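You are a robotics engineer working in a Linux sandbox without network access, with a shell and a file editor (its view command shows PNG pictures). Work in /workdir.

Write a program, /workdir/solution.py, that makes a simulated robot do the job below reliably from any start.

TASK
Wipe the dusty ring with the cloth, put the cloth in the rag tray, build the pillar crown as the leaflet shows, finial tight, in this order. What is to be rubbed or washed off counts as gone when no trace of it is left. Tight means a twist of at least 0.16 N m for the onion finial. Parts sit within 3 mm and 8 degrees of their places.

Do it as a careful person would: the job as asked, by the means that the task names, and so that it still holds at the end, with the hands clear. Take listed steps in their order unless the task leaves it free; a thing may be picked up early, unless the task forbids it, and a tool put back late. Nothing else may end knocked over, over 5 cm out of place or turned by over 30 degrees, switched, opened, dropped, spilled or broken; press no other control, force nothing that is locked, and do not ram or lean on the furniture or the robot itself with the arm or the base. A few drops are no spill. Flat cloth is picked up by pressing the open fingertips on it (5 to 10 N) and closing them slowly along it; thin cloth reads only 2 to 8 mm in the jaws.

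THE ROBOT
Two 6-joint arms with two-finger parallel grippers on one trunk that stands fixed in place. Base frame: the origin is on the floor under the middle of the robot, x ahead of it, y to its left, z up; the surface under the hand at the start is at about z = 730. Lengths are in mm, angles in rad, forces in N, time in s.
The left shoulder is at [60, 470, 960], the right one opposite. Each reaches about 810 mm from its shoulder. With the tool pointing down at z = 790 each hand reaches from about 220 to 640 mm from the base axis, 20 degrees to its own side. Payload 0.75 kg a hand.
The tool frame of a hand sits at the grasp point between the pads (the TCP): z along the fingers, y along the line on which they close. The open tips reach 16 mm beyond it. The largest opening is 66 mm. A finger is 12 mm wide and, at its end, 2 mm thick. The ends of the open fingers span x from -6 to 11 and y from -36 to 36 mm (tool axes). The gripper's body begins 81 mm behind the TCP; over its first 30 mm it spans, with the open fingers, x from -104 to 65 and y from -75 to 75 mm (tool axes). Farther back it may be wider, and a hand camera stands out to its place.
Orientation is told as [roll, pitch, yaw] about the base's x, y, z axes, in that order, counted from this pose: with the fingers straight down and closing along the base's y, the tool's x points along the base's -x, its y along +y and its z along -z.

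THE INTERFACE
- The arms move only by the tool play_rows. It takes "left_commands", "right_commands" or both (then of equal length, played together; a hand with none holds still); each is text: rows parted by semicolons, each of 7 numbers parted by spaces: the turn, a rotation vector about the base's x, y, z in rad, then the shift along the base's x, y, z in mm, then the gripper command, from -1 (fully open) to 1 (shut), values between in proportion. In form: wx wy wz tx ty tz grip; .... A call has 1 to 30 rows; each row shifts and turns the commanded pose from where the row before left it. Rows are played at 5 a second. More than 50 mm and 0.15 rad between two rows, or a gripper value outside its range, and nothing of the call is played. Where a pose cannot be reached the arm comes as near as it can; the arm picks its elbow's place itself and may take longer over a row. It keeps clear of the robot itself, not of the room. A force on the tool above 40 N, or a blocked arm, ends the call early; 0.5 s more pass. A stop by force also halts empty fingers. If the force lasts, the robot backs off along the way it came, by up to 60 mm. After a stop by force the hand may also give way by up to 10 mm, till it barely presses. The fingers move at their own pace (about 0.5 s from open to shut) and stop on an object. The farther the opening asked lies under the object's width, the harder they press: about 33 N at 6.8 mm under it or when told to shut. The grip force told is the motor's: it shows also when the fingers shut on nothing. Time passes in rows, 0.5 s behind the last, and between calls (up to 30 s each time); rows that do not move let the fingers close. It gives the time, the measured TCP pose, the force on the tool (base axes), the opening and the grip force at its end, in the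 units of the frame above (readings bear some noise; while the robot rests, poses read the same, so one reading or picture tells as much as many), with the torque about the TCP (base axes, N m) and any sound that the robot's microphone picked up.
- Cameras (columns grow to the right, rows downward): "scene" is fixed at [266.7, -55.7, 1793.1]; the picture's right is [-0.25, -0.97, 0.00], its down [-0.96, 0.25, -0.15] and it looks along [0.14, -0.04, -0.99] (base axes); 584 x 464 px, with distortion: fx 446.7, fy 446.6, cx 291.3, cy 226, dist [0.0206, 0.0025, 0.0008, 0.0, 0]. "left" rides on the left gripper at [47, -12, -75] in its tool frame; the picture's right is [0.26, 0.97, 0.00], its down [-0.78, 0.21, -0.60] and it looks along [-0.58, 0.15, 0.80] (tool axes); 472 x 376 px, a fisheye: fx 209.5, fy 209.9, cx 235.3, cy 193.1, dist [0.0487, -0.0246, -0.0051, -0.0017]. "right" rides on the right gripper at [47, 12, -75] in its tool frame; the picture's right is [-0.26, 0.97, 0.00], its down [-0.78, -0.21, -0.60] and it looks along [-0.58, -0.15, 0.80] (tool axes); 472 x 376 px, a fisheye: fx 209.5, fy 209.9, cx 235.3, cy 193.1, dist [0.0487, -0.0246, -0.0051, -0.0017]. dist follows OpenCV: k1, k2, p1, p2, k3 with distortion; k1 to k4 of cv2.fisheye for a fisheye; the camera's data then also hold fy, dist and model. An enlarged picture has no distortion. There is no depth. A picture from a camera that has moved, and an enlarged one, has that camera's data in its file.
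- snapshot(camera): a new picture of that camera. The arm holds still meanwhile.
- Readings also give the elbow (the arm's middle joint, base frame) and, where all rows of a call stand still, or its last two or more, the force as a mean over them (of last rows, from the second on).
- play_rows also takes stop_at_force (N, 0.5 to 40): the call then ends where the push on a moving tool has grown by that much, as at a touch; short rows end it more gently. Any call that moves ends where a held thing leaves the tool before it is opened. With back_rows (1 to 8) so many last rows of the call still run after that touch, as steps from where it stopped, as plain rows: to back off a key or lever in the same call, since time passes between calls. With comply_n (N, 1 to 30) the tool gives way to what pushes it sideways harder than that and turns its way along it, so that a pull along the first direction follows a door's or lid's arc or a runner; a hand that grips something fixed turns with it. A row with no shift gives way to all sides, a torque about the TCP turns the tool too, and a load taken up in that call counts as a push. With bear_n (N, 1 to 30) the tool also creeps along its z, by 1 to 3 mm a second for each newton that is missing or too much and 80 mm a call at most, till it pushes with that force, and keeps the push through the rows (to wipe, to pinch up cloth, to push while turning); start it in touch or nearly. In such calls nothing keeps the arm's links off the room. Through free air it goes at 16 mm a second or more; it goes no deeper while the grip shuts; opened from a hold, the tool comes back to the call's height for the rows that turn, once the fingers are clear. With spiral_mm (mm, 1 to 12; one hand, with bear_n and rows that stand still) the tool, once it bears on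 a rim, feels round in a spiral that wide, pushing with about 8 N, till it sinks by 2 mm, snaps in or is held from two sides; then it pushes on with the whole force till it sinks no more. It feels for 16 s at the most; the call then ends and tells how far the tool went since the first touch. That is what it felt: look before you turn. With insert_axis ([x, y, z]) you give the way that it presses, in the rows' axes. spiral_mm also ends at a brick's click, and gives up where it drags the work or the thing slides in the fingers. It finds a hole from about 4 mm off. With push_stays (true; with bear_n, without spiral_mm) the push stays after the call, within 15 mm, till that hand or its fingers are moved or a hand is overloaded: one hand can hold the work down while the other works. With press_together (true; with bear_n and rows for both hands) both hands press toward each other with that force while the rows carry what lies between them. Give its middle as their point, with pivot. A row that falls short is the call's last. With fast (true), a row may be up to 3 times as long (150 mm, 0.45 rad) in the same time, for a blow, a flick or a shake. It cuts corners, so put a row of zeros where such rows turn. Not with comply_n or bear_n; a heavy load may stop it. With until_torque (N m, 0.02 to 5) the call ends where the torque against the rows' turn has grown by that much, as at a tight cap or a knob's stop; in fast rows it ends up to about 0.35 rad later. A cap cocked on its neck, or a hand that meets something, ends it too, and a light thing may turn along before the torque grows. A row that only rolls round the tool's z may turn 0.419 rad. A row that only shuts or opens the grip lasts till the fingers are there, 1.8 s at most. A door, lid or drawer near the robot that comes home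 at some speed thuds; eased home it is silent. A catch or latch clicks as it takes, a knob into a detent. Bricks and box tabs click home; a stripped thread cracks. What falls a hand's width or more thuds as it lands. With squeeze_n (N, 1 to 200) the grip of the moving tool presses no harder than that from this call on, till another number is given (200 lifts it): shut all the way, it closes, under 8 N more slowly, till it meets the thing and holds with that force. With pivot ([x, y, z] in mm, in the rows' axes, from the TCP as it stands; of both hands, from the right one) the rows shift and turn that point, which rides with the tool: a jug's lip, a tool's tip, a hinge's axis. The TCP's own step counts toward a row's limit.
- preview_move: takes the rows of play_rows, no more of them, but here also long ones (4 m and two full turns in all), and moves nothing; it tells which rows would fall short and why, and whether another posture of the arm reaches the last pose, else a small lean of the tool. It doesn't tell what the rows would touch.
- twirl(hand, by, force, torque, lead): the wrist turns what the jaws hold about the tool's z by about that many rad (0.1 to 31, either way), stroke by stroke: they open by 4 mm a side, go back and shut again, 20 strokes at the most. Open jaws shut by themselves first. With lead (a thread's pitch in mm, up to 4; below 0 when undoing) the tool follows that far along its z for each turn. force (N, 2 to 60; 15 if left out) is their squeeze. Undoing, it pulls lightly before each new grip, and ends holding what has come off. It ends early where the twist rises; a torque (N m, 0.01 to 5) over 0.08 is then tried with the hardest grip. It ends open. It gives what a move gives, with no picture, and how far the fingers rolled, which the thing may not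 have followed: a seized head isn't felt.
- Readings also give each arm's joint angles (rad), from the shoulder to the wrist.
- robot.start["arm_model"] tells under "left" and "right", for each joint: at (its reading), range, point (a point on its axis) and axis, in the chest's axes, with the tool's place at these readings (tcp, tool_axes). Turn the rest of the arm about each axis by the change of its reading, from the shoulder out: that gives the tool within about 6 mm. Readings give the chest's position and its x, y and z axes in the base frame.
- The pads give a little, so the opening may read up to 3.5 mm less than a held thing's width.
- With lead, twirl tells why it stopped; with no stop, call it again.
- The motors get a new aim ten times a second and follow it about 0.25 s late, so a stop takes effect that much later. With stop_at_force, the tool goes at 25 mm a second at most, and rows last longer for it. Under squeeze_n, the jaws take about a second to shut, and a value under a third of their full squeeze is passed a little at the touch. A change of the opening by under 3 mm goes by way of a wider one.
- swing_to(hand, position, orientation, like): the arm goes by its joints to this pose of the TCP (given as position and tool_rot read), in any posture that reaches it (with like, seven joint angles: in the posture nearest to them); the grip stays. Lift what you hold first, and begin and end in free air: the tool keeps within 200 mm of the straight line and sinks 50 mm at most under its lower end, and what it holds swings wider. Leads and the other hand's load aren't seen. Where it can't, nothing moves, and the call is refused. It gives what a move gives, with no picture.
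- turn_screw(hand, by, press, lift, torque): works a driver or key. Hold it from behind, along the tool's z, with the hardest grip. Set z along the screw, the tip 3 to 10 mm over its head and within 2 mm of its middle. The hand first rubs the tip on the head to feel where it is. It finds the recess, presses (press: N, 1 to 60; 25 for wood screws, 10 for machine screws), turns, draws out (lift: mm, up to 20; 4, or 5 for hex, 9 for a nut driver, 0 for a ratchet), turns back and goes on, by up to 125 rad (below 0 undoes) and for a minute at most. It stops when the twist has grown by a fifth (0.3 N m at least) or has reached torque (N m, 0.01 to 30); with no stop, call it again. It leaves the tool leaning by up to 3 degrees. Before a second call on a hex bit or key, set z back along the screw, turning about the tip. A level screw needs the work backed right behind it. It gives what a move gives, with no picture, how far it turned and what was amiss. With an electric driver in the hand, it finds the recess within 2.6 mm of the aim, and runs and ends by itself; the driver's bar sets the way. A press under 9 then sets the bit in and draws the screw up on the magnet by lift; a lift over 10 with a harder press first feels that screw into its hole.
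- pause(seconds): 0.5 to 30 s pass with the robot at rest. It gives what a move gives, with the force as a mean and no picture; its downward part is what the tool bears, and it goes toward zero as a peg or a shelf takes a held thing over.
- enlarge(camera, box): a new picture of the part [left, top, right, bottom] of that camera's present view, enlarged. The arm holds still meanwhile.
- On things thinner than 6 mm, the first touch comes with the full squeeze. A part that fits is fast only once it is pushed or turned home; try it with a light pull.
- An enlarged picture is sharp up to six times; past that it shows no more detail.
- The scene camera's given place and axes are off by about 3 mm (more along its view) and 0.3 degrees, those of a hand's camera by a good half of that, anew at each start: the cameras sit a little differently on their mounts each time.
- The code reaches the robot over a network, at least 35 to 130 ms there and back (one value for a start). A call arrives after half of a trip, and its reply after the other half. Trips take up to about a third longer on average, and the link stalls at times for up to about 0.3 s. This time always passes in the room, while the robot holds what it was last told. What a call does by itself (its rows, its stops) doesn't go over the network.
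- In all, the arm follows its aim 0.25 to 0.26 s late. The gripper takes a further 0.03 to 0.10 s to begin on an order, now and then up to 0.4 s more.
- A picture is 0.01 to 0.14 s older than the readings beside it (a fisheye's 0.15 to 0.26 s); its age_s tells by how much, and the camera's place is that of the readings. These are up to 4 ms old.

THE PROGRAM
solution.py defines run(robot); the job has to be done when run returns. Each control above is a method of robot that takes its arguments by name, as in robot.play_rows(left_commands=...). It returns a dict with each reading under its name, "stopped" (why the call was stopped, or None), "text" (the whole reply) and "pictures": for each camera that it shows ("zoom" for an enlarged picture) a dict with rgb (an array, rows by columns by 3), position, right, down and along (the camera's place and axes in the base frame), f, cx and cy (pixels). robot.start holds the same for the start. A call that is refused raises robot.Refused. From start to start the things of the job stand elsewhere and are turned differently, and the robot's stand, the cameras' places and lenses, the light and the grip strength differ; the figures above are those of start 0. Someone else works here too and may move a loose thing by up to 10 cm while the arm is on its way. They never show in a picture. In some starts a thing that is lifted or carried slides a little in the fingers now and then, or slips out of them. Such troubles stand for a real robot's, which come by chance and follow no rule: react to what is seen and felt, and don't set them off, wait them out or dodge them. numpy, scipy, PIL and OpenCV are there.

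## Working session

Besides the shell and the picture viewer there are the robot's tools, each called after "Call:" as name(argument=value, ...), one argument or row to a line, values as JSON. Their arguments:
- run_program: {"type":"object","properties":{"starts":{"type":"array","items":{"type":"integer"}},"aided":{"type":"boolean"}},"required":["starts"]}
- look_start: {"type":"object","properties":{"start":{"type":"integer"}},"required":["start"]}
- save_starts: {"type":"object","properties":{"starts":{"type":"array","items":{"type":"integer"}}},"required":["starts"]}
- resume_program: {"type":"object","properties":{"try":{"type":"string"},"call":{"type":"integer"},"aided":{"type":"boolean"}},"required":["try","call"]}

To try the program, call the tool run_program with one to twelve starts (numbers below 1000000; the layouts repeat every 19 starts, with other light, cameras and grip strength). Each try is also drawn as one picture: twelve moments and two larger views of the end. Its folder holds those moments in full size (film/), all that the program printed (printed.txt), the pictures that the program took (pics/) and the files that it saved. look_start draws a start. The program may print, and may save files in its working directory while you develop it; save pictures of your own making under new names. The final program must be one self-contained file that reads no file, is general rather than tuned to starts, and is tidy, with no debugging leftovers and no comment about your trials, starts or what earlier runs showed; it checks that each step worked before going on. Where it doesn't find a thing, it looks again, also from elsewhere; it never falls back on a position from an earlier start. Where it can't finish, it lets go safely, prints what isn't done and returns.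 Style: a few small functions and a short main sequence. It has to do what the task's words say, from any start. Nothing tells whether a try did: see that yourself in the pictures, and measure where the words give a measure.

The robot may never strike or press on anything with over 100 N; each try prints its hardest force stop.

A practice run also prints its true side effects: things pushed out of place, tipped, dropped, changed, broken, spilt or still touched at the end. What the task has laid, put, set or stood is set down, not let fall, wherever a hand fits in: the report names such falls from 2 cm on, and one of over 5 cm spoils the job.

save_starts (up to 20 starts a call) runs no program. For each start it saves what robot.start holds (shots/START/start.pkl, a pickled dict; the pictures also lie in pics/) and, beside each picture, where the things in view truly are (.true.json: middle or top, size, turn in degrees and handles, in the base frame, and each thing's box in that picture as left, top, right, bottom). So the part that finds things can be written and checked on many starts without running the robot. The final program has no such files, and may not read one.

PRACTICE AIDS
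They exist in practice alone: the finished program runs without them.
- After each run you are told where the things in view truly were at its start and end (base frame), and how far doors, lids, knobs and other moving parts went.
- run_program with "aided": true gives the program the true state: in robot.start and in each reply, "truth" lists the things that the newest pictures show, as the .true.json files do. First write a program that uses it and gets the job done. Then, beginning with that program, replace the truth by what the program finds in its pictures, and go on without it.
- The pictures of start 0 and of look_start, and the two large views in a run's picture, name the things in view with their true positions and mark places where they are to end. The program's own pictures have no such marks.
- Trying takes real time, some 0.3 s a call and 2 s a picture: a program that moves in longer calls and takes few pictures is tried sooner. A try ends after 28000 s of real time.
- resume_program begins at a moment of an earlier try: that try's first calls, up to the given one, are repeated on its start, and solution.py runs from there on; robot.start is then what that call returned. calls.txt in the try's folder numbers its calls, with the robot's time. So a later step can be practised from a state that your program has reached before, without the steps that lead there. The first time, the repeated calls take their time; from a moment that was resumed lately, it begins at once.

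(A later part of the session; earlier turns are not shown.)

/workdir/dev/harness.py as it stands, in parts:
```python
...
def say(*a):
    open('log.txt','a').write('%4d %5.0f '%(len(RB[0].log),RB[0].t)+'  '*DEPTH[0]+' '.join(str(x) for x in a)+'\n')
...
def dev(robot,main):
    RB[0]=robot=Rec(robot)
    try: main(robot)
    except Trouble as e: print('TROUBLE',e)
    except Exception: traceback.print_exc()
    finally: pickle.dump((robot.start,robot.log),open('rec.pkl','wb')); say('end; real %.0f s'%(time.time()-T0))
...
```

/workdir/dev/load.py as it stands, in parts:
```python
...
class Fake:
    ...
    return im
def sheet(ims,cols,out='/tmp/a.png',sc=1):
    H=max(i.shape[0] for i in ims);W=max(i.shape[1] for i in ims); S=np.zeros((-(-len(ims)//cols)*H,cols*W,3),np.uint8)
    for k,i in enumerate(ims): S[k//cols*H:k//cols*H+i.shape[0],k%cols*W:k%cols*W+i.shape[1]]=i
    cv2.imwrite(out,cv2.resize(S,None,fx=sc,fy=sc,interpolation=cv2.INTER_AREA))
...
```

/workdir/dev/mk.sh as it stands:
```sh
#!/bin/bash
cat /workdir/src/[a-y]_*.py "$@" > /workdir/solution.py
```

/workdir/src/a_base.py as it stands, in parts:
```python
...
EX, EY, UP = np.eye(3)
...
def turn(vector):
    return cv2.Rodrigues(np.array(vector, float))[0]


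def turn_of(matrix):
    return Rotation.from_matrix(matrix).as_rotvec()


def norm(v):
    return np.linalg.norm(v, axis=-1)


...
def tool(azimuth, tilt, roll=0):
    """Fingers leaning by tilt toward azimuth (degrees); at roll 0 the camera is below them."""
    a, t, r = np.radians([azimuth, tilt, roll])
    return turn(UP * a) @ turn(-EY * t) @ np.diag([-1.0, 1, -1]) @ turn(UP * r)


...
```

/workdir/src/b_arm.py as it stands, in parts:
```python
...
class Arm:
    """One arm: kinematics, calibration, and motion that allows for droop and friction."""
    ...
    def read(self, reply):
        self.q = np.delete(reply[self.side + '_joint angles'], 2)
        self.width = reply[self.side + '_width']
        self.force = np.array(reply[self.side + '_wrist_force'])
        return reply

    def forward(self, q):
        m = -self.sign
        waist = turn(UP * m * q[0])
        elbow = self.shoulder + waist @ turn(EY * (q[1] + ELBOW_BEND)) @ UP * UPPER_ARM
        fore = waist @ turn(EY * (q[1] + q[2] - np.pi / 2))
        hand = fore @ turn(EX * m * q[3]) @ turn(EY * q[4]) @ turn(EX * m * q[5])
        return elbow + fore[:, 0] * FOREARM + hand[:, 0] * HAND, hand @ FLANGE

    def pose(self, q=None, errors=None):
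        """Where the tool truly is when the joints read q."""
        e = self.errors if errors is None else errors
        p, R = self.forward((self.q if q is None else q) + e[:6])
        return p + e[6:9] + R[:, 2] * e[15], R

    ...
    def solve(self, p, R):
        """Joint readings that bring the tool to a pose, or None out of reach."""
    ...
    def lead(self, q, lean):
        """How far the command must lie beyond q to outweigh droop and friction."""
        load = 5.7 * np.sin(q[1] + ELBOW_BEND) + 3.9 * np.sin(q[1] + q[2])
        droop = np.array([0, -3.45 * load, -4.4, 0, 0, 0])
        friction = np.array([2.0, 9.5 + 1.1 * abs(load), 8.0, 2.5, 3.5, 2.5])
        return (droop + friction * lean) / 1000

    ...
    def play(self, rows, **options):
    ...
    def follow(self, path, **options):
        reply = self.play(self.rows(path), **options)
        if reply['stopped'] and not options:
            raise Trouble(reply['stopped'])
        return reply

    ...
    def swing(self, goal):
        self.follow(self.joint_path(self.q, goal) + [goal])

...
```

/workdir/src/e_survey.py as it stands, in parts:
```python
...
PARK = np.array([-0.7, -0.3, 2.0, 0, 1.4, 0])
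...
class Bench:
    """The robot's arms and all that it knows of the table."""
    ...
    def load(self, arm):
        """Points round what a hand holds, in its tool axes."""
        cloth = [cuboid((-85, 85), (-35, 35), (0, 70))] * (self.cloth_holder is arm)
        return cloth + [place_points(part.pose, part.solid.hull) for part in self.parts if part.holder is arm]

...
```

```bash
cd /workdir; ls runs/025_start190 | head -30; for s in 190 192 194; do echo == $s; cat runs/025_start$s/log.txt | cut -c1-170; done
```

```text
calls.txt
film
film.png
log.txt
ov_044_r30h24.jpg
ov_051_r30h24.jpg
ov_053_r12h149.jpg
ov_053_r30h24.jpg
ov_059_r12h149.jpg
ov_059_r30h24.jpg
ov_062_r12h149.jpg
ov_062_r30h24.jpg
ov_073_r18h16.jpg
ov_078_r18h16.jpg
ov_080_r12h149.jpg
ov_080_r18h16.jpg
ov_086_r12h149.jpg
ov_086_r18h16.jpg
ov_092_r12h149.jpg
ov_092_r18h16.jpg
ov_101_r28h44.jpg
ov_110_r28h44.jpg
ov_112_r12h149.jpg
ov_112_r28h44.jpg
ov_118_r12h149.jpg
ov_118_r28h44.jpg
ov_124_r12h149.jpg
ov_124_r28h44.jpg
pics
printed.txt
== 190
   1     5 calibrate left
  14    37 calibrate right
  27    67 survey
  41    76 pick dusty ring cost 2.2 left tilt 45 az -100
  44   106   fit r30h24 q0.51 [404.4  50.  740.5] moved [-0.1 -2.6  0.5] lean [-0.4 -0.2]
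  47   109   move l [404.8  54.4 798.1] err [-0.2  0.5 -0.2] calls 3 F [ 8.7 -9.6 -8.6] w 65.9
  48   111   move l [405.   54.5 760.1] err [0.5 0.3 1. ] calls 1 F [-9.3  8.   6.9] w 65.9
  50   114   move l [406.2  54.4 786.4] err [-1.4  2.  -6.1] calls 1 F [  9.5  -8.9 -10.8] w 59.2
  51   114   fit r30h24 q0.40 [404.4  52.7 761.3] moved [1.7 0.5 1.9] lean [-0.2 -1.9]
  51   114 thread dusty ring
  53   120   fit r30h24 q0.28 [573.6  36.2 909.4] moved [-0.3  0.2 -0.2] lean [ 0.4 -0.8]
  53   120   fit r12h149 q0.27 [567.5  35.  738.3] moved [-7.  -1.  -3.7] lean [-0.1 -0.2]
  58   125   move l [563.2  34.8 898.3] err [ 1.4 -1.1  2.4] calls 5 F [-7.2 12.   2.2] w 59.2
  59   125   fit r30h24 q0.29 [569.5  33.1 881.7] moved [ 0.7 -0.1 -0. ] lean [-2.   1.1]
  59   125   fit r12h149 q0.37 [567.2  34.7 738.3] moved [-0.3 -0.2 -0. ] lean [-0.1 -0.3]
  61   127   move l [562.8  34.1 898.5] err [-0.4 -0.1 -0. ] calls 2 F [-13.4  17.8   0. ] w 59.2
  62   127   fit r30h24 q0.26 [566.9  33.8 878.9] moved [ 0.4 -0.1 -0.4] lean [ 0.3 -0.2]
  62   127   fit r12h149 q0.36 [567.6  35.7 738.3] moved [ 0.4  0.9 -0. ] lean [-0.1 -0.2]
  67   132   move l [562.8  35.2 898.9] err [-0.1  1.6 -0.5] calls 5 F [ 3.5 -4.5  3.4] w 59.2
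  68   134   move l [562.8  35.4 859.9] err [-0.2 -0.9  3.8] calls 1 F [0.2 0.7 4.4] w 59.2
  69   138   move l [563.   35.8 769.4] err [ 1.5 -0.6  3.8] calls 1 F [-14.7  16.8   9.8] w 59.2
  71   140   move l [564.9  32.7 812.3] err [-2.6  2.3 -8.5] calls 1 F [ 13.  -17.1 -10.6] w 66.2
  71   140 pick first band cost 2.6 left tilt 40 az -89
  73   147   fit r18h16 q0.42 [362.  -65.9 741.4] moved [-1.7  2.9 -0.7] lean [ 0.9 -0.3]
  74   148   move l [362.8 -62.2 791.3] err [ 0.1 -0.5 -0.3] calls 1 F [ 3.2 -2.5  3.6] w 54.0
  75   150   move l [362.3 -62.  761.3] err [ 0.7 -1.   0.4] calls 1 F [-8.4 11.3  7.9] w 54.0
  77   152   move l [363.2 -63.3 786.2] err [-1.2  1.7 -4.1] calls 1 F [ 10.2 -12.9  -9.7] w 35.3
  78   152   fit r18h16 q0.38 [362.1 -65.3 762.5] moved [ 1.3 -1.4  0.1] lean [ 0.3 -0.4]
  78   152 thread first band
  80   156   fit r18h16 q0.39 [568.9  36.1 910.3] moved [ 0.3 -0.5 -0.4] lean [-0.1  0.1]
  80   156   fit r12h149 q0.37 [568.4  34.6 738.7] moved [ 0.8 -1.1 -3.3] lean [-0. -0.]
  85   161   move l [565.8  38.4 899.8] err [-0.9 -0.6  1.9] calls 5 F [-1.2  2.9 -7.2] w 35.3
  86   161   fit r18h16 q0.36 [567.6  33.7 881.6] moved [ 0.2 -0.2 -0. ] lean [-0.2  0.4]
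  86   161   fit r12h149 q0.45 [569.5  33.2 741.1] moved [ 1.1 -1.4  2.4] lean [-0.2 -0. ]
  91   165   move l [566.3  37.1 902.2] err [-0.9 -1.   0.8] calls 5 F [ 7.1 -7.2 -6.2] w 35.3
  92   165   fit r18h16 q0.37 [567.9  32.3 883.1] moved [-0.3  0.2  0.1] lean [0.  0.1]
  92   165   fit r12h149 q0.44 [569.1  34.4 741.1] moved [-0.4  1.2 -0.1] lean [-0.3 -0. ]
  95   168   move l [565.9  38.  902. ] err [ 0.1 -0.1  0. ] calls 3 F [ 19.5 -14.4  -3.7] w 35.3
  96   170   move l [566.  38. 885.] err [-0.4  0.2  2.7] calls 1 F [ 1.7 -1.5  6. ] w 35.3
  97   173   move l [566.4  38.1 796.5] err [ 0.5 -0.5  1.4] calls 1 F [-19.   15.1   8.4] w 35.3
  99   175   move l [569.6  35.7 831.8] err [-2.1  3.1 -6.5] calls 1 F [ 2.8 -1.8 -7.8] w 54.1
  99   175 pick globe cost 1.7 left tilt 44 az -129
 101   181   fit r28h44 q0.44 [468.1 284.3 740. ] moved [-0.3 -2.  -2.3] lean [ 0.2 -1.2]
 105   185   move l [471.4 285.9 829.6] err [-0.1  0.4 -0.1] calls 4 F [18.7 -3.2 -6.4] w 65.8
 107   188   move l [471.2 287.1 771.6] err [ 0.4 -0.6 -0.4] calls 2 F [-17.    2.4   4.8] w 65.8
 109   190   move l [471.2 286.5 795.4] err [-2.7  0.7 -4.5] calls 1 F [16.2 -3.9 -9.3] w 52.2
 110   190   fit r28h44 q0.38 [466.5 284.6 764.3] moved [ 1.3 -0.4  3.7] lean [-0.8 -0.5]
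 110   190 thread globe
 112   195   fit r28h44 q0.42 [565.7  33.3 908.6] moved [-0.3 -0.2 -0.4] lean [ 2.1 -0.4]
 112   195   fit r12h149 q0.37 [567.4  35.  739.8] moved [-1.7  0.6 -2.2] lean [ 0. -0.]
 117   200   move l [565.2  38.3 907.6] err [-0.4 -1.1  2.7] calls 5 F [ 3.3 -1.6  4.3] w 52.2
 118   200   fit r28h44 q0.40 [567.   33.7 883.6] moved [-0.1  0.   0.1] lean [-0.2  0.6]
 118   200   fit r12h149 q0.46 [569.3  33.9 743.5] moved [ 1.8 -1.1  3.8] lean [-0. -0.]
 123   205   move l [567.   37.1 911.3] err [-0.   0.9 -2.1] calls 5 F [ 17.1 -11.1  -2.2] w 52.2
 124   205   fit r28h44 q0.40 [569.   34.7 882.4] moved [-0.1  0.  -0. ] lean [ 0.2 -0.1]
 124   205   fit r12h149 q0.45 [567.7  34.7 743.1] moved [-1.5  0.8 -0.4] lean [-0.  -0.1]
 129   209   move l [565.4  37.8 910.8] err [0.6 0.6 1.6] calls 5 F [ 2.  -1.9 -8.6] w 52.2
 130   211   move l [565.4  37.9 893.8] err [1.3 0.7 8.8] calls 1 F [ 2.  -1.3  6.8] w 52.4
 130   211   TROUBLE the globe does not go down the pillar
 130   211 end; real 289 s
== 192
   1     7 calibrate left
  14    37 calibrate right
  27    67 survey
  40    76 pick dusty ring cost 1.9 left tilt 46 az 80
  43   102   fit r30h24 q0.48 [394.1 288.  740. ] moved [-1.6 -2.1 -0.5] lean [-0.  -0.7]
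  44   104   move l [393.3 282.8 797.5] err [-0.4  0.8  0.4] calls 1 F [ 3.2 -4.   4.8] w 66.0
  49   108   STOP stopped in row 1 (left hand): the force on the tool passed its limit at 41 N (the readings are from after the stop); the commanded pose is now the measu
  49   108   TROUBLE stopped in row 1 (left hand): the force on the tool passed its limit at 41 N (the readings are from after the stop); the commanded pose is now the me
  49   108 end; real 145 s
== 194
   1     7 calibrate left
  14    37 calibrate right
  27    68 survey
  39    76 pick dusty ring cost 2.0 left tilt 44 az -120
  42   102   fit r30h24 q0.54 [424.5 263.3 736.4] moved [ 1.6 -0.  -3.8] lean [-0.2  0. ]
  43   104   move l [426.6 267.3 793.9] err [-0.9 -0.2 -0.6] calls 1 F [-15.3   3.3   6.6] w 65.9
  48   109   move l [426.7 267.3 755.9] err [ 2.4 -0.   3.7] calls 5 F [-1.3  9.4 32.8] w 65.9
  49   110   STOP stopped in row 1 (left hand): the force on the tool passed its limit at 40 N (the readings are from after the stop); the commanded pose is now the measu
  50   111   move l [428.4 267.7 785.2] err [-3.2  0.8 -5.8] calls 1 F [ 15.7  -3.2 -11. ] w 58.7
  51   111   fit r30h24 q0.38 [422.4 263.6 760.8] moved [ 1.4 -0.6  5.2] lean [ 0.5 -0.1]
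  51   111 thread dusty ring
  54   120   fit r30h24 q0.29 [496.9  77.6 907.9] moved [ 1.8  0.9 -1.3] lean [-0.6  0.5]
  54   120   fit r12h149 q0.24 [488.9  75.5 735. ] moved [-5.1 -3.5 -7. ] lean [ 0.2 -0.2]
  59   126   move l [482.3  72.8 895.9] err [ 0.1  0.5 -1.2] calls 5 F [ 13.6 -19.2  -3.2] w 58.5
  60   126   fit r30h24 q0.29 [487.8  75.  875.2] moved [-1.8 -0.6  0.3] lean [2.7 0.7]
  60   126   fit r12h149 q0.36 [492.2  76.6 735. ] moved [3.4 1.1 0. ] lean [ 0.4 -0.2]
  65   130   move l [487.1  74.2 895.3] err [-0.3  0.1 -1.9] calls 5 F [-1.3  0.6 -9.5] w 58.5
  66   130   fit r30h24 q0.28 [493.3  76.3 874.3] moved [ 0.4 -0.   0.1] lean [-1.  -0.3]
  66   130   fit r12h149 q0.36 [493.2  75.5 735. ] moved [ 0.9 -1.1  0. ] lean [ 0.4 -0. ]
  71   134   move l [487.9  73.6 895.3] err [ 0.2 -1.8  1.6] calls 5 F [-10.6  13.5   0.7] w 58.5
  72   137   move l [487.7  73.6 856.3] err [2.1 0.3 3.6] calls 1 F [ 1.2 -4.2  4.6] w 58.5
  73   140   move l [487.1  73.6 765.8] err [ 1.6 -1.4  5.7] calls 1 F [-13.   17.3  11.7] w 58.5
  73   140   TROUBLE the dusty ring does not go down the pillar
  73   140 end; real 197 s
```

```bash
cd /workdir; cat > dev/ov.py <<'E'
import sys,cv2,glob,numpy as np
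# usage: ov.py dir cols scale x0 y0 x1 y1 patterns...
d=sys.argv[1]; cols=int(sys.argv[2]); sc=float(sys.argv[3]); x0,y0,x1,y1=map(int,sys.argv[4:8]); ims=[]
for p in sys.argv[8:]:
    for f in sorted(glob.glob(f'{d}/ov_{p}*')):
        im=cv2.imread(f)[y0:y1,x0:x1].copy(); cv2.putText(im,f.split('ov_')[1][:-4],(4,18),0,0.6,(0,255,255),2); ims.append(im)
H=max(i.shape[0] for i in ims);W=max(i.shape[1] for i in ims); S=np.zeros((-(-len(ims)//cols)*H,cols*W,3),np.uint8)
for k,i in enumerate(ims): S[k//cols*H:k//cols*H+i.shape[0],k%cols*W:k%cols*W+i.shape[1]]=i
cv2.imwrite('/tmp/a.png',cv2.resize(S,None,fx=sc,fy=sc,interpolation=cv2.INTER_AREA))
E
python3 dev/ov.py runs/025_start190 4 1 260 0 700 480 044 051 053 101 110 112_r12 118_r12
```

```text
(no output)
```

View /tmp/a.png

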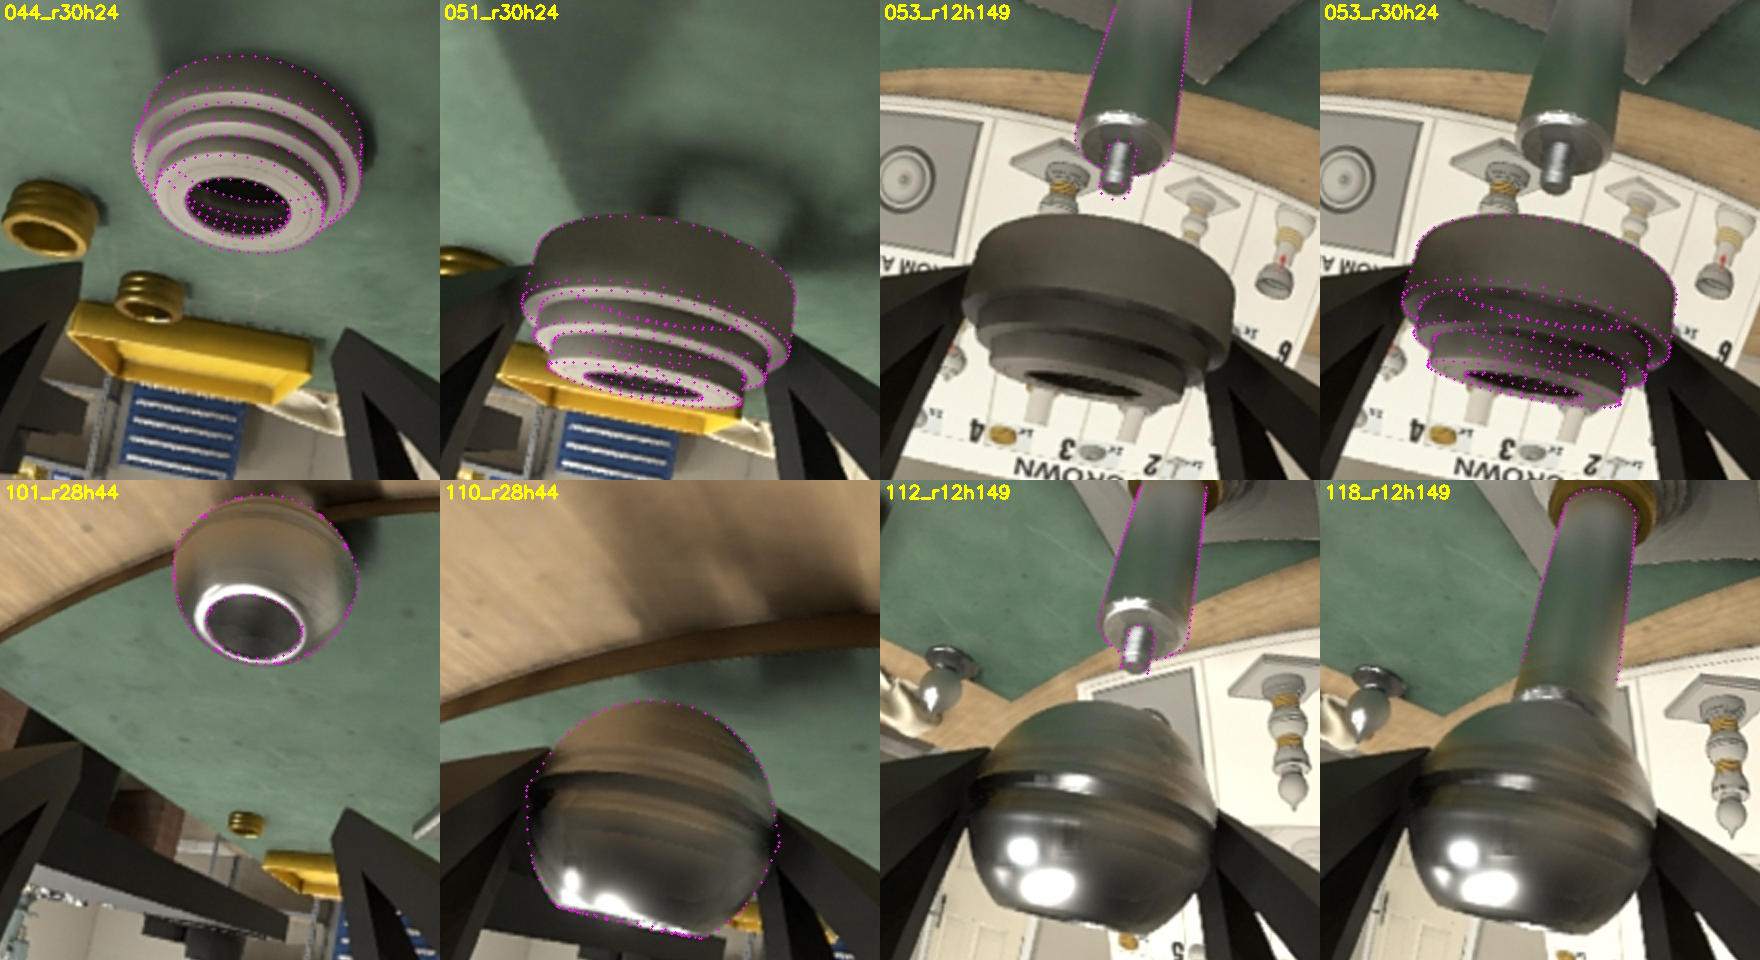

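```bash
cd /workdir; cat > /tmp/t6.py <<'E'
exec(open('/workdir/dev/load.py').read())
np.set_printoptions(precision=1,suppress=True,linewidth=200,formatter={'float':lambda x:'%6.1f'%x})
def trace(d,side='left'):
    st,log=pickle.load(open(d+'/rec.pkl','rb')); rb=Fake(0); rb.start=st; a=Arm(rb,side); p,R=a.forward(a.q); out=[]
    for i,(n,k,o) in enumerate(log):
        if n!='play_rows' or side+'_commands' not in k: continue
        rows=np.array([r.split() for r in k[side+'_commands'].split(';')],float); qs=[a.solve(p,R)]
        for r in rows: p=p+r[3:6]; R=turn(r[:3])@R; qs.append(a.solve(p,R))
        q0=a.q; a.read(o)
        if o['stopped']: p,R=a.forward(a.q)
        out.append((i+1,len(rows),np.array(qs),q0,a.q,o))
    return out,a
if __name__=='__main__':
  out,a=trace('runs/025_start190')
  for i,n,qs,q0,q,o in out:
    if 44<i<72 or 112<i: print('%3d %2d'%(i,n),'dcmd',(qs[-1]-qs[0])*1e3,'dq',(q-q0)*1e3,'e-droop',(qs[-1]-q-a.lead(q,0))*1e3)
E
python3 /tmp/t6.py
```

```text
 45  1 dcmd [  -0.0   15.8    0.7   23.3   -9.1  -27.1] dq [   0.0   16.0    4.0   16.0   -8.0  -21.0] e-droop [   5.2   30.5   14.5   41.4  -40.8  -39.5]
 46  1 dcmd [  -0.1  -36.1  -17.1    6.9   -2.3   -6.6] dq [   0.0    0.0   -5.0   23.0   -7.0  -21.0] e-droop [   5.1   -5.5    2.4   25.3  -36.1  -25.1]
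 47  1 dcmd [  -0.0   -0.3   17.9  -23.9   12.0   22.8] dq [   0.0   -2.0    5.0  -18.0    3.0   17.0] e-droop [   5.0   -3.9   15.3   19.4  -27.1  -19.3]
 48  5 dcmd [  -0.7  130.0  -42.5   83.5  -28.3 -108.4] dq [  -3.0   93.0  -26.0   68.0  -17.0  -92.0] e-droop [   7.3   33.6   -1.2   34.9  -38.4  -35.7]
 49  2 dcmd [   0.0    0.0    0.0    0.0    0.0    0.0] dq [   0.0    0.0    0.0    5.0   -2.0  -16.0] e-droop [   7.3   33.6   -1.2   29.9  -36.4  -19.7]
 50  3 dcmd [   0.1  -97.5   33.6  -56.2   21.6   71.7] dq [   0.0  -51.0   15.0  -55.0   14.0   77.0] e-droop [   7.4  -13.1   17.4   28.8  -28.8  -25.0]
 52 22 dcmd [ 191.2   78.4 -640.6 -1912.1   88.8 3068.6] dq [ 193.0   23.0 -605.0 -1866.0   45.0 3030.0] e-droop [   5.6   46.4  -18.2  -17.3   15.0   13.5]
 54  4 dcmd [  13.6   16.2   78.5  -77.6  -76.2  109.2] dq [  11.0   14.0   82.0  -86.0  -77.0  110.0] e-droop [   8.2   48.4  -21.8   -8.9   15.8   12.7]
 55  1 dcmd [  -5.4    1.5  -18.4   10.8   -0.6    0.7] dq [   0.0    1.0   -4.0    9.0   -3.0    3.0] e-droop [   2.8   48.9  -36.1   -7.1   18.2   10.4]
 56  1 dcmd [  -1.4    0.9   17.6   -8.3    9.2   -7.0] dq [   0.0    0.0    6.0   -9.0    2.0    2.0] e-droop [   1.5   49.7  -24.5   -6.4   25.4    1.3]
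 57  1 dcmd [  -1.4    0.5  -20.4   10.7    0.4   -4.3] dq [  -4.0    0.0   -2.0    7.0    0.0   -9.0] e-droop [   4.1   50.2  -42.9   -2.7   25.8    6.1]
 58  1 dcmd [   6.5    0.6   -2.4   -5.8    0.4    9.3] dq [   2.0    2.0  -11.0    0.0    1.0    5.0] e-droop [   8.6   48.9  -34.3   -8.4   25.2   10.4]
 60  2 dcmd [  -4.5   13.0  -36.0   63.7   43.8  -73.8] dq [   0.0   11.0  -24.0   51.0   32.0  -57.0] e-droop [   4.1   51.1  -46.3    4.2   37.0   -6.4]
 61  1 dcmd [  -0.5    1.7  -11.4    8.6   12.1  -12.4] dq [   0.0    3.0  -16.0   16.0   19.0  -18.0] e-droop [   3.6   49.9  -41.7   -3.2   30.2   -0.8]
 63  1 dcmd [  -1.1  -44.5   31.1  -17.9  -17.4   15.0] dq [   0.0    0.0   12.0  -18.0   -3.0   14.0] e-droop [   2.5    5.4  -22.6   -3.0   15.8    0.2]
 64  1 dcmd [  -1.2   -5.4    0.2   10.9   -6.5  -10.2] dq [  -2.0    0.0    0.0   19.0   -4.0  -19.0] e-droop [   3.3   -0.1  -22.4  -11.1   13.3    9.0]
 65  1 dcmd [   4.7   -5.1   -0.3  -17.3   -2.2   17.8] dq [   0.0   -7.0    4.0  -19.0  -10.0   21.0] e-droop [   8.1    1.7  -26.7   -9.4   21.1    5.8]
 66  1 dcmd [   0.7   39.7  -21.2   11.7   15.0  -13.4] dq [   0.0    0.0   -9.0    4.0    7.0   -7.0] e-droop [   8.8   41.5  -38.9   -1.7   29.1   -0.6]
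 67  1 dcmd [   0.8    1.6   21.2    2.3    0.5   -0.5] dq [   0.0    0.0    9.0    0.0    3.0    2.0] e-droop [   9.6   43.0  -26.7    0.6   26.5   -3.2]
 68 10 dcmd [   0.5   56.8   25.9  -65.7  -72.2   87.7] dq [   2.0   51.0   28.0  -68.0  -66.0   87.0] e-droop [   8.1   49.0  -28.8    2.9   20.4   -2.5]
 69 14 dcmd [  -6.1  179.6  -37.6 -144.8 -102.2  185.9] dq [  -3.0  174.0  -19.0 -156.0 -100.0  197.0] e-droop [   5.0   55.1  -47.4   14.1   18.1  -13.6]
 70  2 dcmd [   0.0    0.0    0.0    0.0    0.0    0.0] dq [   0.0    2.0   -2.0   -5.0  -12.0    7.0] e-droop [   5.0   53.1  -45.4   19.1   30.1  -20.6]
 71  4 dcmd [  -0.0 -121.4   42.7   64.7   43.0  -79.0] dq [   0.0  -72.0   26.0   77.0   37.0  -90.0] e-droop [   5.0    3.6  -28.7    6.8   36.1   -9.6]
113  4 dcmd [   0.4   20.4   72.0   80.3 -109.5 -113.5] dq [   0.0   26.0   62.0   85.0 -103.0 -122.0] e-droop [  10.7   29.8   14.8  -31.9  -41.0   30.5]
114  1 dcmd [   0.5  -45.2   14.4  -10.6   -6.2   12.4] dq [   0.0    0.0   20.0   -5.0  -12.0    7.0] e-droop [  11.2  -15.4    9.1  -37.6  -35.3   35.9]
115  1 dcmd [   0.3   -7.5  -23.0    1.2   13.3   -1.5] dq [   0.0  -10.0   -2.0   -2.0   -2.0    1.0] e-droop [  11.5  -13.0  -11.9  -34.4  -20.0   33.4]
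116  1 dcmd [   0.3   39.4   -5.5    8.4    8.8   -7.2] dq [   0.0    0.0   -7.0   13.0   14.0  -14.0] e-droop [  11.8   26.4  -10.4  -39.0  -25.2   40.2]
117  1 dcmd [   0.5    2.9   17.0  -17.9  -11.8   20.2] dq [   0.0    0.0    0.0    1.0   -2.0    0.0] e-droop [  12.3   29.3    6.6  -57.9  -35.0   60.4]
119  1 dcmd [   1.1    6.3  -36.4  -36.8   20.8   38.2] dq [   0.0    3.0  -21.0  -52.0    9.0   54.0] e-droop [  13.4   32.7   -8.8  -42.7  -23.2   44.6]
120  1 dcmd [   1.1    3.4    0.4   21.9    3.4  -22.0] dq [   0.0    4.0   -2.0   10.0    7.0   -8.0] e-droop [  14.5   32.1   -6.4  -30.7  -26.9   30.6]
121  1 dcmd [   1.3  -38.2   19.9    5.4  -11.3   -7.6] dq [   3.0    0.0   11.0    2.0   -9.0   -4.0] e-droop [  12.8   -6.2    2.5  -27.3  -29.2   27.0]
122  1 dcmd [  -5.9   -0.8  -24.1    4.4   12.4   -4.7] dq [  -3.0    0.0  -18.0   12.0   14.0  -12.0] e-droop [   9.9   -6.9   -3.5  -34.9  -30.7   34.3]
123  1 dcmd [   5.2    0.3   24.2  -15.6  -14.5   16.1] dq [   0.0    0.0   16.0   -1.0  -14.0    2.0] e-droop [  15.2   -6.7    4.7  -49.5  -31.2   48.4]
125  1 dcmd [   1.7   -7.8   11.1   10.8   -7.0  -13.7] dq [   0.0   -2.0    0.0    0.0    0.0    1.0] e-droop [  16.9  -12.5   15.8  -38.7  -38.2   33.7]
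126  1 dcmd [   1.7   -5.7   10.8    5.6   -6.8   -9.5] dq [   5.0   -2.0   21.0    0.0  -17.0   -6.0] e-droop [  13.6  -16.3    5.6  -33.1  -28.0   30.2]
127  1 dcmd [  -7.4   -4.0  -25.9    6.9   17.2   -5.2] dq [  -3.0   -1.0  -25.0    8.0   21.0  -11.0] e-droop [   9.2  -19.1    4.7  -34.2  -31.8   36.0]
128  1 dcmd [  -0.2   -2.2   29.9   -9.6  -16.9   15.1] dq [   0.0   -2.0   25.0    0.0  -14.0    4.0] e-droop [   9.0  -19.5    9.5  -43.9  -34.7   47.1]
129  1 dcmd [  -0.4   -0.8  -26.2   -1.9   10.4    2.6] dq [   0.0   -5.0   -7.0   -8.0   -2.0    8.0] e-droop [   8.6  -15.3   -9.6  -37.8  -22.3   41.7]
130  5 dcmd [  -0.5   64.3   29.1   51.5  -34.4  -55.8] dq [  -2.0   12.0   19.0   50.0  -33.0  -50.0] e-droop [  10.1   37.0    0.5  -36.3  -23.7   35.9]
```

```bash
cd /workdir; cat > /tmp/t7.py <<'E'
exec(open('/tmp/t6.py').read().split("if __name__")[0])
np.set_printoptions(precision=2,suppress=True,formatter=None)
out,a=trace('runs/025_start190')
d=np.array([a.forward(q)[0]-o['left_position'] for i,n,qs,q0,q,o in out]); print(d.mean(0),d.std(0),np.abs(d).max(0))
print(out[-1][-1]['text']); print(out[-1][-1].keys())
E
python3 /tmp/t7.py
cat > dev/z5.py <<'E'
def main(robot):
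    b=Bench(robot); a=b.left; b.right.swing(PARK); rng=np.random.default_rng(1)
    R=tool(-41,45); p0=np.array([563,35,930.]); a.swing(a.solve(p0,R)); a.follow([a.solve(p0,R)]*3)
    def ramp(q,n,still,gain):
        lean=np.where(np.abs(q-a.q)>4e-4,np.sign(q-a.q),a.lean)
        A=a.forward(a.q+a.lead(a.q,a.lean*gain)); B=a.forward(q+a.lead(q,lean*gain)); a.lean=lean
        step=np.r_[turn_of(B[1]@A[1].T),B[0]-A[0]]/n
        a.play([step]*n+[np.zeros(6)]*still)
    for n,still,gain in((1,2,1),(5,1,1),(5,1,.7),(10,1,1)):
        E=[]
        for k in range(6):
            p=p0+rng.normal(size=3)*2; e=[]
            for j in range(3): ramp(a.solve(p,R),n,still,gain); e.append(a.pose()[0]-p)
            E.append(e)
        E=np.array(E); say('ramp',n,still,gain,'lateral',norm(E[...,:2]).T,'z',np.abs(E[...,2]).mean(0))
    s=np.sign(a.solve(p0-UP*30,R)-a.solve(p0,R)); s[0]=1
    for d,n in((0.012,4),(0.025,5)):
        E=[]
        for k in range(5):
            p=p0+rng.normal(size=3)*2; e=[]; q=a.solve(p,R)
            for j in range(3):
                a.follow([q-s*d]*2+list(np.linspace(q-s*d,q,n+1)[1:])+[q]); e.append(a.pose()[0]-p)
            E.append(e)
        E=np.array(E); say('oneway',d,n,'lateral',norm(E[...,:2]).T,'z',np.abs(E[...,2]).mean(0),E[:,2])
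def run(robot): dev(robot,main)
E
dev/mk.sh dev/harness.py dev/z5.py
```

```text
[ 0.24 -0.03 -0.34] [0.32 0.31 0.49] [0.95 0.89 1.5 ]
t: 210.9
left_position: [555.7, 30.8, 899.2]
left_tool_rot: [0.16, -0.803, -1.215]
left_wrist_force: [2.0, -1.3, 6.8]
left_ft_torque: [0.27, 0.38, -0.27]
left_width: 52.4
left_finger_force: 23.7
left_joint angles: [0.651, 0.728, 0.0, 1.213, 0.553, 0.48, -0.895]
left_elbow: [253.8, 321.4, 1142.5]
right_position: [264.9, -646.6, 1026.6]
right_tool_rot: [-0.004, -0.056, -0.7]
right_wrist_force: [0.5, -0.9, 0.0]
right_ft_torque: [-0.02, -0.01, 0.0]
right_width: 0.0
right_finger_force: 19.6
right_joint angles: [-0.71, -0.321, 0.0, 2.016, -0.002, 1.391, -0.01]
right_elbow: [34.6, -443.1, 1261.1]
left joints allow a turn about the tool's z of: [2.094, -3.84]
chest position: [-0.0, 0.2, 960.0]
chest axes: [[1.0, 0.0, 0.0001], [0.0, 1.0, 0.0], [-0.0001, 0.0, 1.0]]
dict_keys(['stopped', 'text', 't', 'left_position', 'left_tool_rot', 'left_wrist_force', 'left_ft_torque', 'left_width', 'left_finger_force', 'left_joint angles', 'left_elbow', 'right_position', 'right_tool_rot', 'right_wrist_force', 'right_ft_torque', 'right_width', 'right_finger_force', 'right_joint angles', 'right_elbow', "left joints allow a turn about the tool's z of", 'chest position', 'chest axes', 'pictures'])
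```

Call:
run_program(
  starts=[190,194],
  aided=true,
)

```text
start 190: the program ran to its end; ended at 210 s after 105 calls; force stops 0; side effects: none; picture: runs/026_start190/film.png
truly, at the start (base frame, mm): cloth middle [552.0, -411.0, 741.0]; dusty ring middle [403.0, 56.0, 754.0], turned -9.0 degrees; rag tray top [383.0, -180.0, 746.0], turned -90.0 degrees; pillar plate middle [568.0, 40.0, 816.0], turned -23.0 degrees; brass band middle [362.0, -63.0, 750.0], turned -113.0 degrees; ribbed globe middle [467.0, 287.0, 764.0], turned -10.0 degrees; brass band middle [330.0, 9.0, 750.0], turned 115.0 degrees; bright ring middle [565.0, 178.0, 754.0], turned 52.0 degrees; onion finial middle [582.0, -251.0, 775.0], turned 90.0 degrees; rag tray middle [383.0, -180.0, 754.0], turned -90.0 degrees; green job board middle [463.0, 10.0, 736.0], turned -90.0 degrees
truly, at the end (base frame, mm): cloth middle [552.0, -411.0, 741.0]; dusty ring middle [403.0, 56.0, 754.0], turned -9.0 degrees; rag tray top [383.0, -180.0, 746.0], turned -90.0 degrees; pillar plate middle [568.0, 40.0, 816.0], turned -23.0 degrees; brass band middle [362.0, -63.0, 750.0], turned -113.0 degrees; ribbed globe middle [467.0, 287.0, 764.0], turned -10.0 degrees; brass band middle [330.0, 9.0, 750.0], turned 115.0 degrees; bright ring middle [565.0, 178.0, 754.0], turned 52.0 degrees; onion finial middle [582.0, -251.0, 775.0], turned 90.0 degrees; green job board middle [463.0, 10.0, 736.0], turned -90.0 degrees; leaflet middle [816.0, 2.0, 863.0], turned -100.0 degrees; rag tray middle [383.0, -180.0, 754.0], turned -90.0 degrees

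start 194: the program ran to its end; ended at 208 s after 105 calls; force stops 0; side effects: none; picture: runs/026_start194/film.png
truly, at the start (base frame, mm): cloth middle [502.0, -311.0, 741.0]; dusty ring middle [431.0, 264.0, 754.0], turned -17.0 degrees; rag tray top [333.0, -80.0, 746.0], turned -90.0 degrees; pillar plate middle [503.0, 80.0, 816.0], turned -90.0 degrees; brass band middle [400.0, 136.0, 750.0], turned 57.0 degrees; ribbed globe middle [327.0, 145.0, 764.0], turned -154.0 degrees; brass band middle [561.0, 302.0, 750.0], turned 165.0 degrees; bright ring middle [347.0, 318.0, 754.0], turned -165.0 degrees; onion finial middle [563.0, -113.0, 775.0], turned -12.0 degrees; rag tray middle [333.0, -80.0, 754.0], turned -90.0 degrees; green job board middle [413.0, 110.0, 736.0], turned -90.0 degrees
truly, at the end (base frame, mm): cloth middle [502.0, -311.0, 741.0]; dusty ring middle [431.0, 264.0, 754.0], turned -17.0 degrees; rag tray top [333.0, -80.0, 746.0], turned -90.0 degrees; pillar plate middle [503.0, 80.0, 816.0], turned -90.0 degrees; brass band middle [400.0, 136.0, 750.0], turned 57.0 degrees; ribbed globe middle [327.0, 145.0, 764.0], turned -154.0 degrees; brass band middle [561.0, 302.0, 750.0], turned 165.0 degrees; bright ring middle [347.0, 318.0, 754.0], turned -165.0 degrees; onion finial middle [563.0, -113.0, 775.0], turned -12.0 degrees; leaflet middle [766.0, 132.0, 863.0], turned -92.0 degrees; green job board middle [413.0, 110.0, 736.0], turned -90.0 degrees; rag tray middle [333.0, -80.0, 754.0], turned -90.0 degrees
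```

```bash
cd /workdir; cat runs/026_*/log.txt
```

```text
  21    29 ramp 1 2 1 lateral [[1.4 1.5 1.  0.4 1.7 1.2]
 [0.5 2.1 0.5 1.2 1.4 0.8]
 [0.5 1.  1.5 1.5 2.2 1.8]] z [3.1 2.6 2.1]
  39    61 ramp 5 1 1 lateral [[1.1 2.6 1.  1.8 0.5 1.7]
 [0.9 1.8 0.6 0.7 1.4 2. ]
 [1.4 0.5 0.4 1.1 2.2 1.5]] z [3.2 1.8 2.2]
  57    94 ramp 5 1 0.7 lateral [[0.7 1.5 0.7 1.  1.6 0.8]
 [0.7 1.4 1.6 1.1 1.9 0.8]
 [0.6 2.  1.2 0.7 0.3 1. ]] z [2.8 0.9 1.4]
  75   144 ramp 10 1 1 lateral [[0.7 1.3 1.  2.4 1.4 1.9]
 [0.4 1.4 1.  1.9 1.5 2.6]
 [1.4 1.3 1.8 3.  2.9 1.2]] z [5.7 3.  2.4]
  90   174 oneway 0.012 4 lateral [[0.1 1.7 1.  0.2 0.2]
 [1.1 0.4 1.4 1.1 0.5]
 [1.5 0.4 0.8 0.3 1.2]] z [1.7 1.1 0.8] [[-1.4 -0.6 -1.6]
 [ 0.2  0.4 -1.2]
 [ 0.5  0.7  0.2]
 [ 0.1  0.2 -0.4]
 [-0.3  1.1  0.7]]
 105   210 oneway 0.025 5 lateral [[0.5 1.  0.7 2.  0.7]
 [1.8 0.9 1.5 1.2 1.8]
 [2.5 0.7 1.  1.7 1.4]] z [1.4 1.6 1.3] [[-1.6 -1.8  0.7]
 [-0.1 -0.7  1.6]
 [ 0.7 -0.7  0.3]
 [-0.7 -1.5 -1.5]
 [ 1.1  0.9  2.2]]
 105   210 end; real 183 s
  21    30 ramp 1 2 1 lateral [[1.6 1.6 0.3 0.3 1.1 1.2]
 [1.3 1.1 1.1 0.7 1.2 0.7]
 [0.9 0.7 0.8 0.7 1.4 2.5]] z [3.7 0.9 2.8]
  39    62 ramp 5 1 1 lateral [[3.6 0.8 1.  2.1 0.7 1.2]
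 [1.5 1.6 0.9 1.6 0.4 2. ]
 [0.7 0.9 0.8 0.7 1.8 2.1]] z [2.1 1.8 3.1]
  57    94 ramp 5 1 0.7 lateral [[0.9 1.2 1.4 0.6 1.  1.1]
 [0.4 1.8 0.2 0.2 0.8 1.7]
 [1.6 0.7 0.5 0.9 1.3 1.3]] z [2.  1.3 0.9]
  75   143 ramp 10 1 1 lateral [[0.7 0.3 1.4 1.9 1.4 1.8]
 [1.8 1.7 1.2 0.8 1.7 2. ]
 [1.6 2.7 2.4 0.9 0.1 0.6]] z [5.1 1.5 2.1]
  90   173 oneway 0.012 4 lateral [[0.7 2.2 2.1 0.3 1. ]
 [1.3 1.2 1.5 1.9 1. ]
 [0.3 2.  1.1 1.1 0.8]] z [2.6 0.9 1.5] [[ 0.3 -0.1  2.2]
 [ 1.3  1.6 -1.2]
 [-1.1 -0.4  0.9]
 [ 0.7  0.8 -0.3]
 [ 0.7 -0.3  2.7]]
 105   208 oneway 0.025 5 lateral [[1.3 0.5 1.9 1.5 0.6]
 [1.6 1.9 1.8 0.7 1.9]
 [1.9 1.5 2.2 1.2 1.8]] z [0.3 0.9 1. ] [[-1.9  0.4 -1.5]
 [ 1.5  0.5  0.3]
 [-1.9 -1.1 -0.7]
 [-1.  -0.7 -2.5]
 [-1.4 -1.2 -0. ]]
 105   208 end; real 180 s
```

```bash
cd /workdir; cat > /tmp/t7.py <<'E'
exec(open('/tmp/t6.py').read().split("if __name__")[0])
out,a=trace('runs/026_start190')
for i,n,qs,q0,q,o in out:
    if 57<i<91 or 3<i<12: print('%3d %2d'%(i,n),'dcmd',(qs[-1]-qs[0])*1e3,'dq',(q-q0)*1e3,'e',(qs[-1]-q)*1e3, a.forward(q)[0]-o['left_position'])
E
python3 /tmp/t7.py
```

```text
  4  3 dcmd [   6.1   -3.0   36.3  -17.9   -0.4   22.9] dq [   0.0    0.0   21.0  -14.0   -1.0   17.0] e [  12.9  -28.7    0.7  -56.4   -2.8   55.5] [   0.6    0.1   -0.2]
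  5  3 dcmd [   2.1   -4.5    1.3    5.6   -0.6    0.9] dq [   2.0    0.0    2.0    1.0    1.0    0.0] e [  13.0  -33.2    0.0  -51.8   -4.3   56.5] [  -0.3   -0.3   -0.8]
  6  3 dcmd [   0.1   -4.8  -16.2   -6.1   -1.7    1.5] dq [   1.0   -2.0    0.0   -7.0    0.0    5.0] e [  12.1  -36.0  -16.1  -50.9   -6.0   53.0] [   0.0    0.1   -0.1]
  7  3 dcmd [   3.0  -12.1   32.4    5.2   -8.8    4.6] dq [   4.0  -14.0   26.0   -1.0  -14.0    7.0] e [  11.1  -34.2   -9.7  -44.6   -0.9   50.6] [   0.4    0.0   -0.4]
  8  3 dcmd [  -5.1   38.4  -26.1    3.4   12.4   -9.7] dq [   0.0    0.0  -26.0    8.0   20.0   -7.0] e [   6.0    4.3   -9.8  -49.3   -8.5   47.8] [   0.1   -0.1   -0.3]
  9  3 dcmd [  -1.0    2.3   31.4  -13.4  -21.2   11.5] dq [  -2.0    0.0   28.0   -5.0  -27.0    2.0] e [   7.0    6.6   -6.4  -57.7   -2.7   57.3] [   0.6   -0.4    0.4]
 10  3 dcmd [  -0.1    7.3  -37.8    2.7   23.5   -3.0] dq [  -2.0    6.0  -28.0    4.0   27.0   -2.0] e [   9.0    7.9  -16.1  -59.0   -6.2   56.3] [   0.3    0.4   -1.3]
 11  3 dcmd [   6.0    2.1   21.3   -5.5  -17.1    4.0] dq [   2.0    1.0   14.0   -7.0  -20.0    9.0] e [  13.0    9.0   -8.8  -57.5   -3.3   51.3] [   0.3    0.2   -0.7]
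 58 11 dcmd [   1.2   19.0  -38.2  -10.8   27.4    9.2] dq [   0.0    7.0  -39.0   -5.0   28.0    5.0] e [  11.4   12.4  -29.9  -57.1   10.1   53.0] [   0.6    0.3   -0.2]
 59 11 dcmd [   1.2   12.3   16.6   -4.1   -7.7    3.2] dq [   2.0   12.0    2.0   -7.0    1.0    5.0] e [  10.7   12.7  -15.3  -54.2    1.4   51.2] [  -0.1   -0.0   -0.1]
 60 11 dcmd [  -4.8   -0.4  -16.1    7.8   -2.5   -7.2] dq [   0.0    5.0  -10.0    0.0    2.0    0.0] e [   5.9    7.3  -21.4  -46.4   -3.2   44.0] [   0.2   -0.1   -0.7]
 61 11 dcmd [   6.1  -44.3   38.7   -7.2  -14.8    9.6] dq [   3.0   -1.0   26.0  -16.0  -16.0   12.0] e [   9.0  -36.0   -8.7  -37.6   -2.0   41.6] [   0.4   -0.1   -0.1]
 62 11 dcmd [  -5.0   -5.8  -20.8   20.7    8.5  -14.6] dq [  -1.0   -9.0   -7.0   30.0    6.0  -20.0] e [   5.0  -32.9  -22.4  -46.9    0.6   47.0] [   0.1    0.0   -0.4]
 63 11 dcmd [  -0.1   40.9   16.4  -20.0   -9.7   16.6] dq [  -2.0    0.0    7.0  -14.0   -9.0   12.0] e [   6.9    8.0  -13.0  -52.8   -0.2   51.6] [   0.4    0.1   -0.0]
 64 11 dcmd [  -2.5  -40.1   11.8   10.0   -5.8  -14.4] dq [   0.0    0.0    7.0   -2.0    2.0    0.0] e [   4.5  -32.1   -8.1  -40.8   -8.0   37.2] [   0.2    0.2   -0.9]
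 65 11 dcmd [  -2.6   -2.5    3.3    7.6   -6.7   -9.8] dq [   0.0   -2.0    7.0    0.0  -11.0   -4.0] e [   1.9  -32.6  -11.9  -33.2   -3.7   31.4] [  -0.1   -0.4   -0.1]
 66 11 dcmd [  -2.6   -0.5  -19.9    8.9   11.5   -7.2] dq [  -5.0   -2.0  -14.0   18.0    9.0  -17.0] e [   4.3  -31.0  -17.8  -42.3   -1.2   41.2] [   0.0    0.1   -0.5]
 67 11 dcmd [   9.5   -5.2   35.3  -20.6  -13.2   23.4] dq [   1.0   -1.0   26.0   -7.0  -14.0    5.0] e [  12.9  -35.3   -8.5  -56.0   -0.4   59.6] [   0.4    0.2   -0.1]
 68 11 dcmd [   4.5   -4.8  -22.2   -6.1   14.4   10.2] dq [   7.0   -2.0  -19.0  -14.0   16.0   17.0] e [  10.4  -38.0  -11.7  -48.0   -2.0   52.8] [   0.2    0.3   -0.6]
 69 11 dcmd [  -6.4   -2.6   28.7   10.3  -16.1   -8.6] dq [  -1.0   -5.0   28.0   19.0  -18.0  -10.0] e [   5.0  -35.7  -11.0  -56.7   -0.1   54.3] [  -0.1   -0.1   -0.7]
 70 11 dcmd [  -6.5   46.6  -37.2   -7.9   14.4   -7.4] dq [  -6.0    1.0  -23.0  -16.0    4.0    2.0] e [   4.4    9.9  -25.2  -48.7   10.3   44.9] [   0.4   -0.0   -0.0]
 71 11 dcmd [  -0.5    9.2   17.4   16.6    3.3   -7.7] dq [  -1.0   13.0    4.0   18.0   10.0  -12.0] e [   5.0    6.1  -11.7  -50.0    3.6   49.2] [  -0.1   -0.0   -0.9]
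 72 11 dcmd [   4.6  -41.6  -16.3  -14.0  -14.5   11.6] dq [   1.0    0.0  -18.0   -7.0   -2.0    7.0] e [   8.5  -35.5  -10.0  -57.1   -8.8   53.8] [   0.4    0.2   -0.6]
 73 11 dcmd [  -5.8   -9.0   32.1    7.1    0.1   -9.9] dq [  -1.0   -7.0   32.0   -4.0  -12.0    0.0] e [   3.7  -37.5   -9.9  -46.0    3.3   44.0] [  -0.3   -0.5   -0.5]
 74 11 dcmd [  -0.9   -2.5  -31.7    7.5   19.3   -6.8] dq [   0.0   -2.0  -37.0    4.0   28.0    0.0] e [   2.9  -38.0   -4.6  -42.4   -5.4   37.2] [  -0.3   -0.9   -0.4]
 75 11 dcmd [  -0.8    0.3   36.5    0.1  -22.6   -2.7] dq [   0.0   -2.0   30.0   -6.0  -21.0    0.0] e [   2.1  -35.7    1.8  -36.3   -7.0   34.5] [  -0.4   -0.5   -0.6]
 76  7 dcmd [   7.1   34.0   -4.6    2.8    5.7    2.5] dq [   3.0   -5.0   -7.0    4.0   11.0    1.0] e [   6.2    3.3    4.3  -37.5  -12.3   36.0] [   0.2   -0.3    0.2]
 77  7 dcmd [   0.2    1.6    3.6   -2.4   -5.9    2.7] dq [  -2.0    3.0    1.0    5.0   -7.0    0.0] e [   8.4    1.9    6.8  -45.0  -11.2   38.7] [   0.2   -0.3    0.0]
 78  7 dcmd [   2.2   -1.5    2.8   -7.0    1.0    2.3] dq [   6.0   -1.0    6.0  -19.0    0.0    9.0] e [   4.6    1.4    3.6  -33.0  -10.2   32.0] [  -0.3   -0.5   -1.4]
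 79  7 dcmd [  -4.9   18.4  -26.1   14.1    4.6   -9.6] dq [  -9.0   15.0  -21.0   26.0    3.0  -21.0] e [   8.7    4.8   -1.5  -44.9   -8.6   43.4] [   0.1    0.1   -0.8]
 80  7 dcmd [   4.1    3.6   -5.1  -12.3    1.9   12.0] dq [   5.0    6.0   -7.0  -17.0    2.0   16.0] e [   7.8    2.4    0.4  -40.2   -8.6   39.4] [   0.3   -0.3   -0.7]
 81  7 dcmd [  -0.9   -2.5    2.2    4.6   -0.6   -4.0] dq [  -2.0    0.0    0.0    8.0    3.0   -9.0] e [   8.9   -0.1    2.6  -43.6  -12.2   44.4] [   0.8    0.5   -1.2]
 82  7 dcmd [   3.9  -12.7    5.4   -7.4    3.9   10.5] dq [   2.0  -18.0    8.0   -5.0    0.0   14.0] e [  10.8    5.2   -0.0  -46.0   -8.3   40.9] [   0.8    0.3    0.7]
 83  7 dcmd [   1.9    5.3   -3.0   -2.2    3.8   -3.6] dq [   5.0    7.0   -1.0  -10.0    4.0   -2.0] e [   7.7    3.5   -2.0  -38.3   -8.5   39.3] [   0.3    0.3   -0.8]
 84  7 dcmd [  -3.1   -1.8   -1.8    7.5   -0.3   -1.4] dq [  -5.0   -3.0    1.0   12.0   -4.0   -7.0] e [   9.6    4.7   -4.8  -42.8   -4.8   44.9] [  -0.1   -0.4   -0.5]
 85  7 dcmd [   4.5   13.4  -11.6   -8.3    0.5   10.8] dq [   4.0   17.0  -15.0   -4.0    4.0   11.0] e [  10.1    1.1   -1.4  -47.1   -8.3   44.7] [  -0.0   -0.1   -1.0]
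 86  7 dcmd [   0.6   -3.7    4.1   -4.9   -4.1    0.5] dq [   1.0   -2.0    0.0   -3.0   -5.0   -4.0] e [   9.7   -0.6    2.7  -49.0   -7.4   49.1] [   0.1   -0.2   -0.0]
 87  7 dcmd [  -0.4   -1.7    3.9   -1.3    1.1    3.8] dq [  -1.0   -1.0    3.0    0.0    3.0    5.0] e [  10.2   -1.3    3.6  -50.3   -9.3   47.9] [   0.4   -0.2   -0.8]
 88  7 dcmd [  -7.8   -9.6   13.5   10.3   -6.0  -17.2] dq [  -7.0   -6.0   11.0    7.0   -2.0  -17.0] e [   9.5   -4.8    6.0  -46.9  -13.3   47.7] [  -0.4   -0.4   -0.3]
 89  7 dcmd [  -0.8   -3.5    2.1    3.6   -3.4   -0.5] dq [   0.0   -5.0    1.0    0.0   -5.0    0.0] e [   8.6   -3.3    7.1  -43.4  -11.7   47.2] [  -0.1   -0.5   -0.2]
 90  7 dcmd [  -0.8    1.5    1.0    4.2    1.7   -1.1] dq [  -2.0   -3.0    7.0    5.0    0.0   -3.0] e [   9.8    1.2    1.1  -44.2  -10.0   49.1] [  -0.0   -0.7   -0.3]
```

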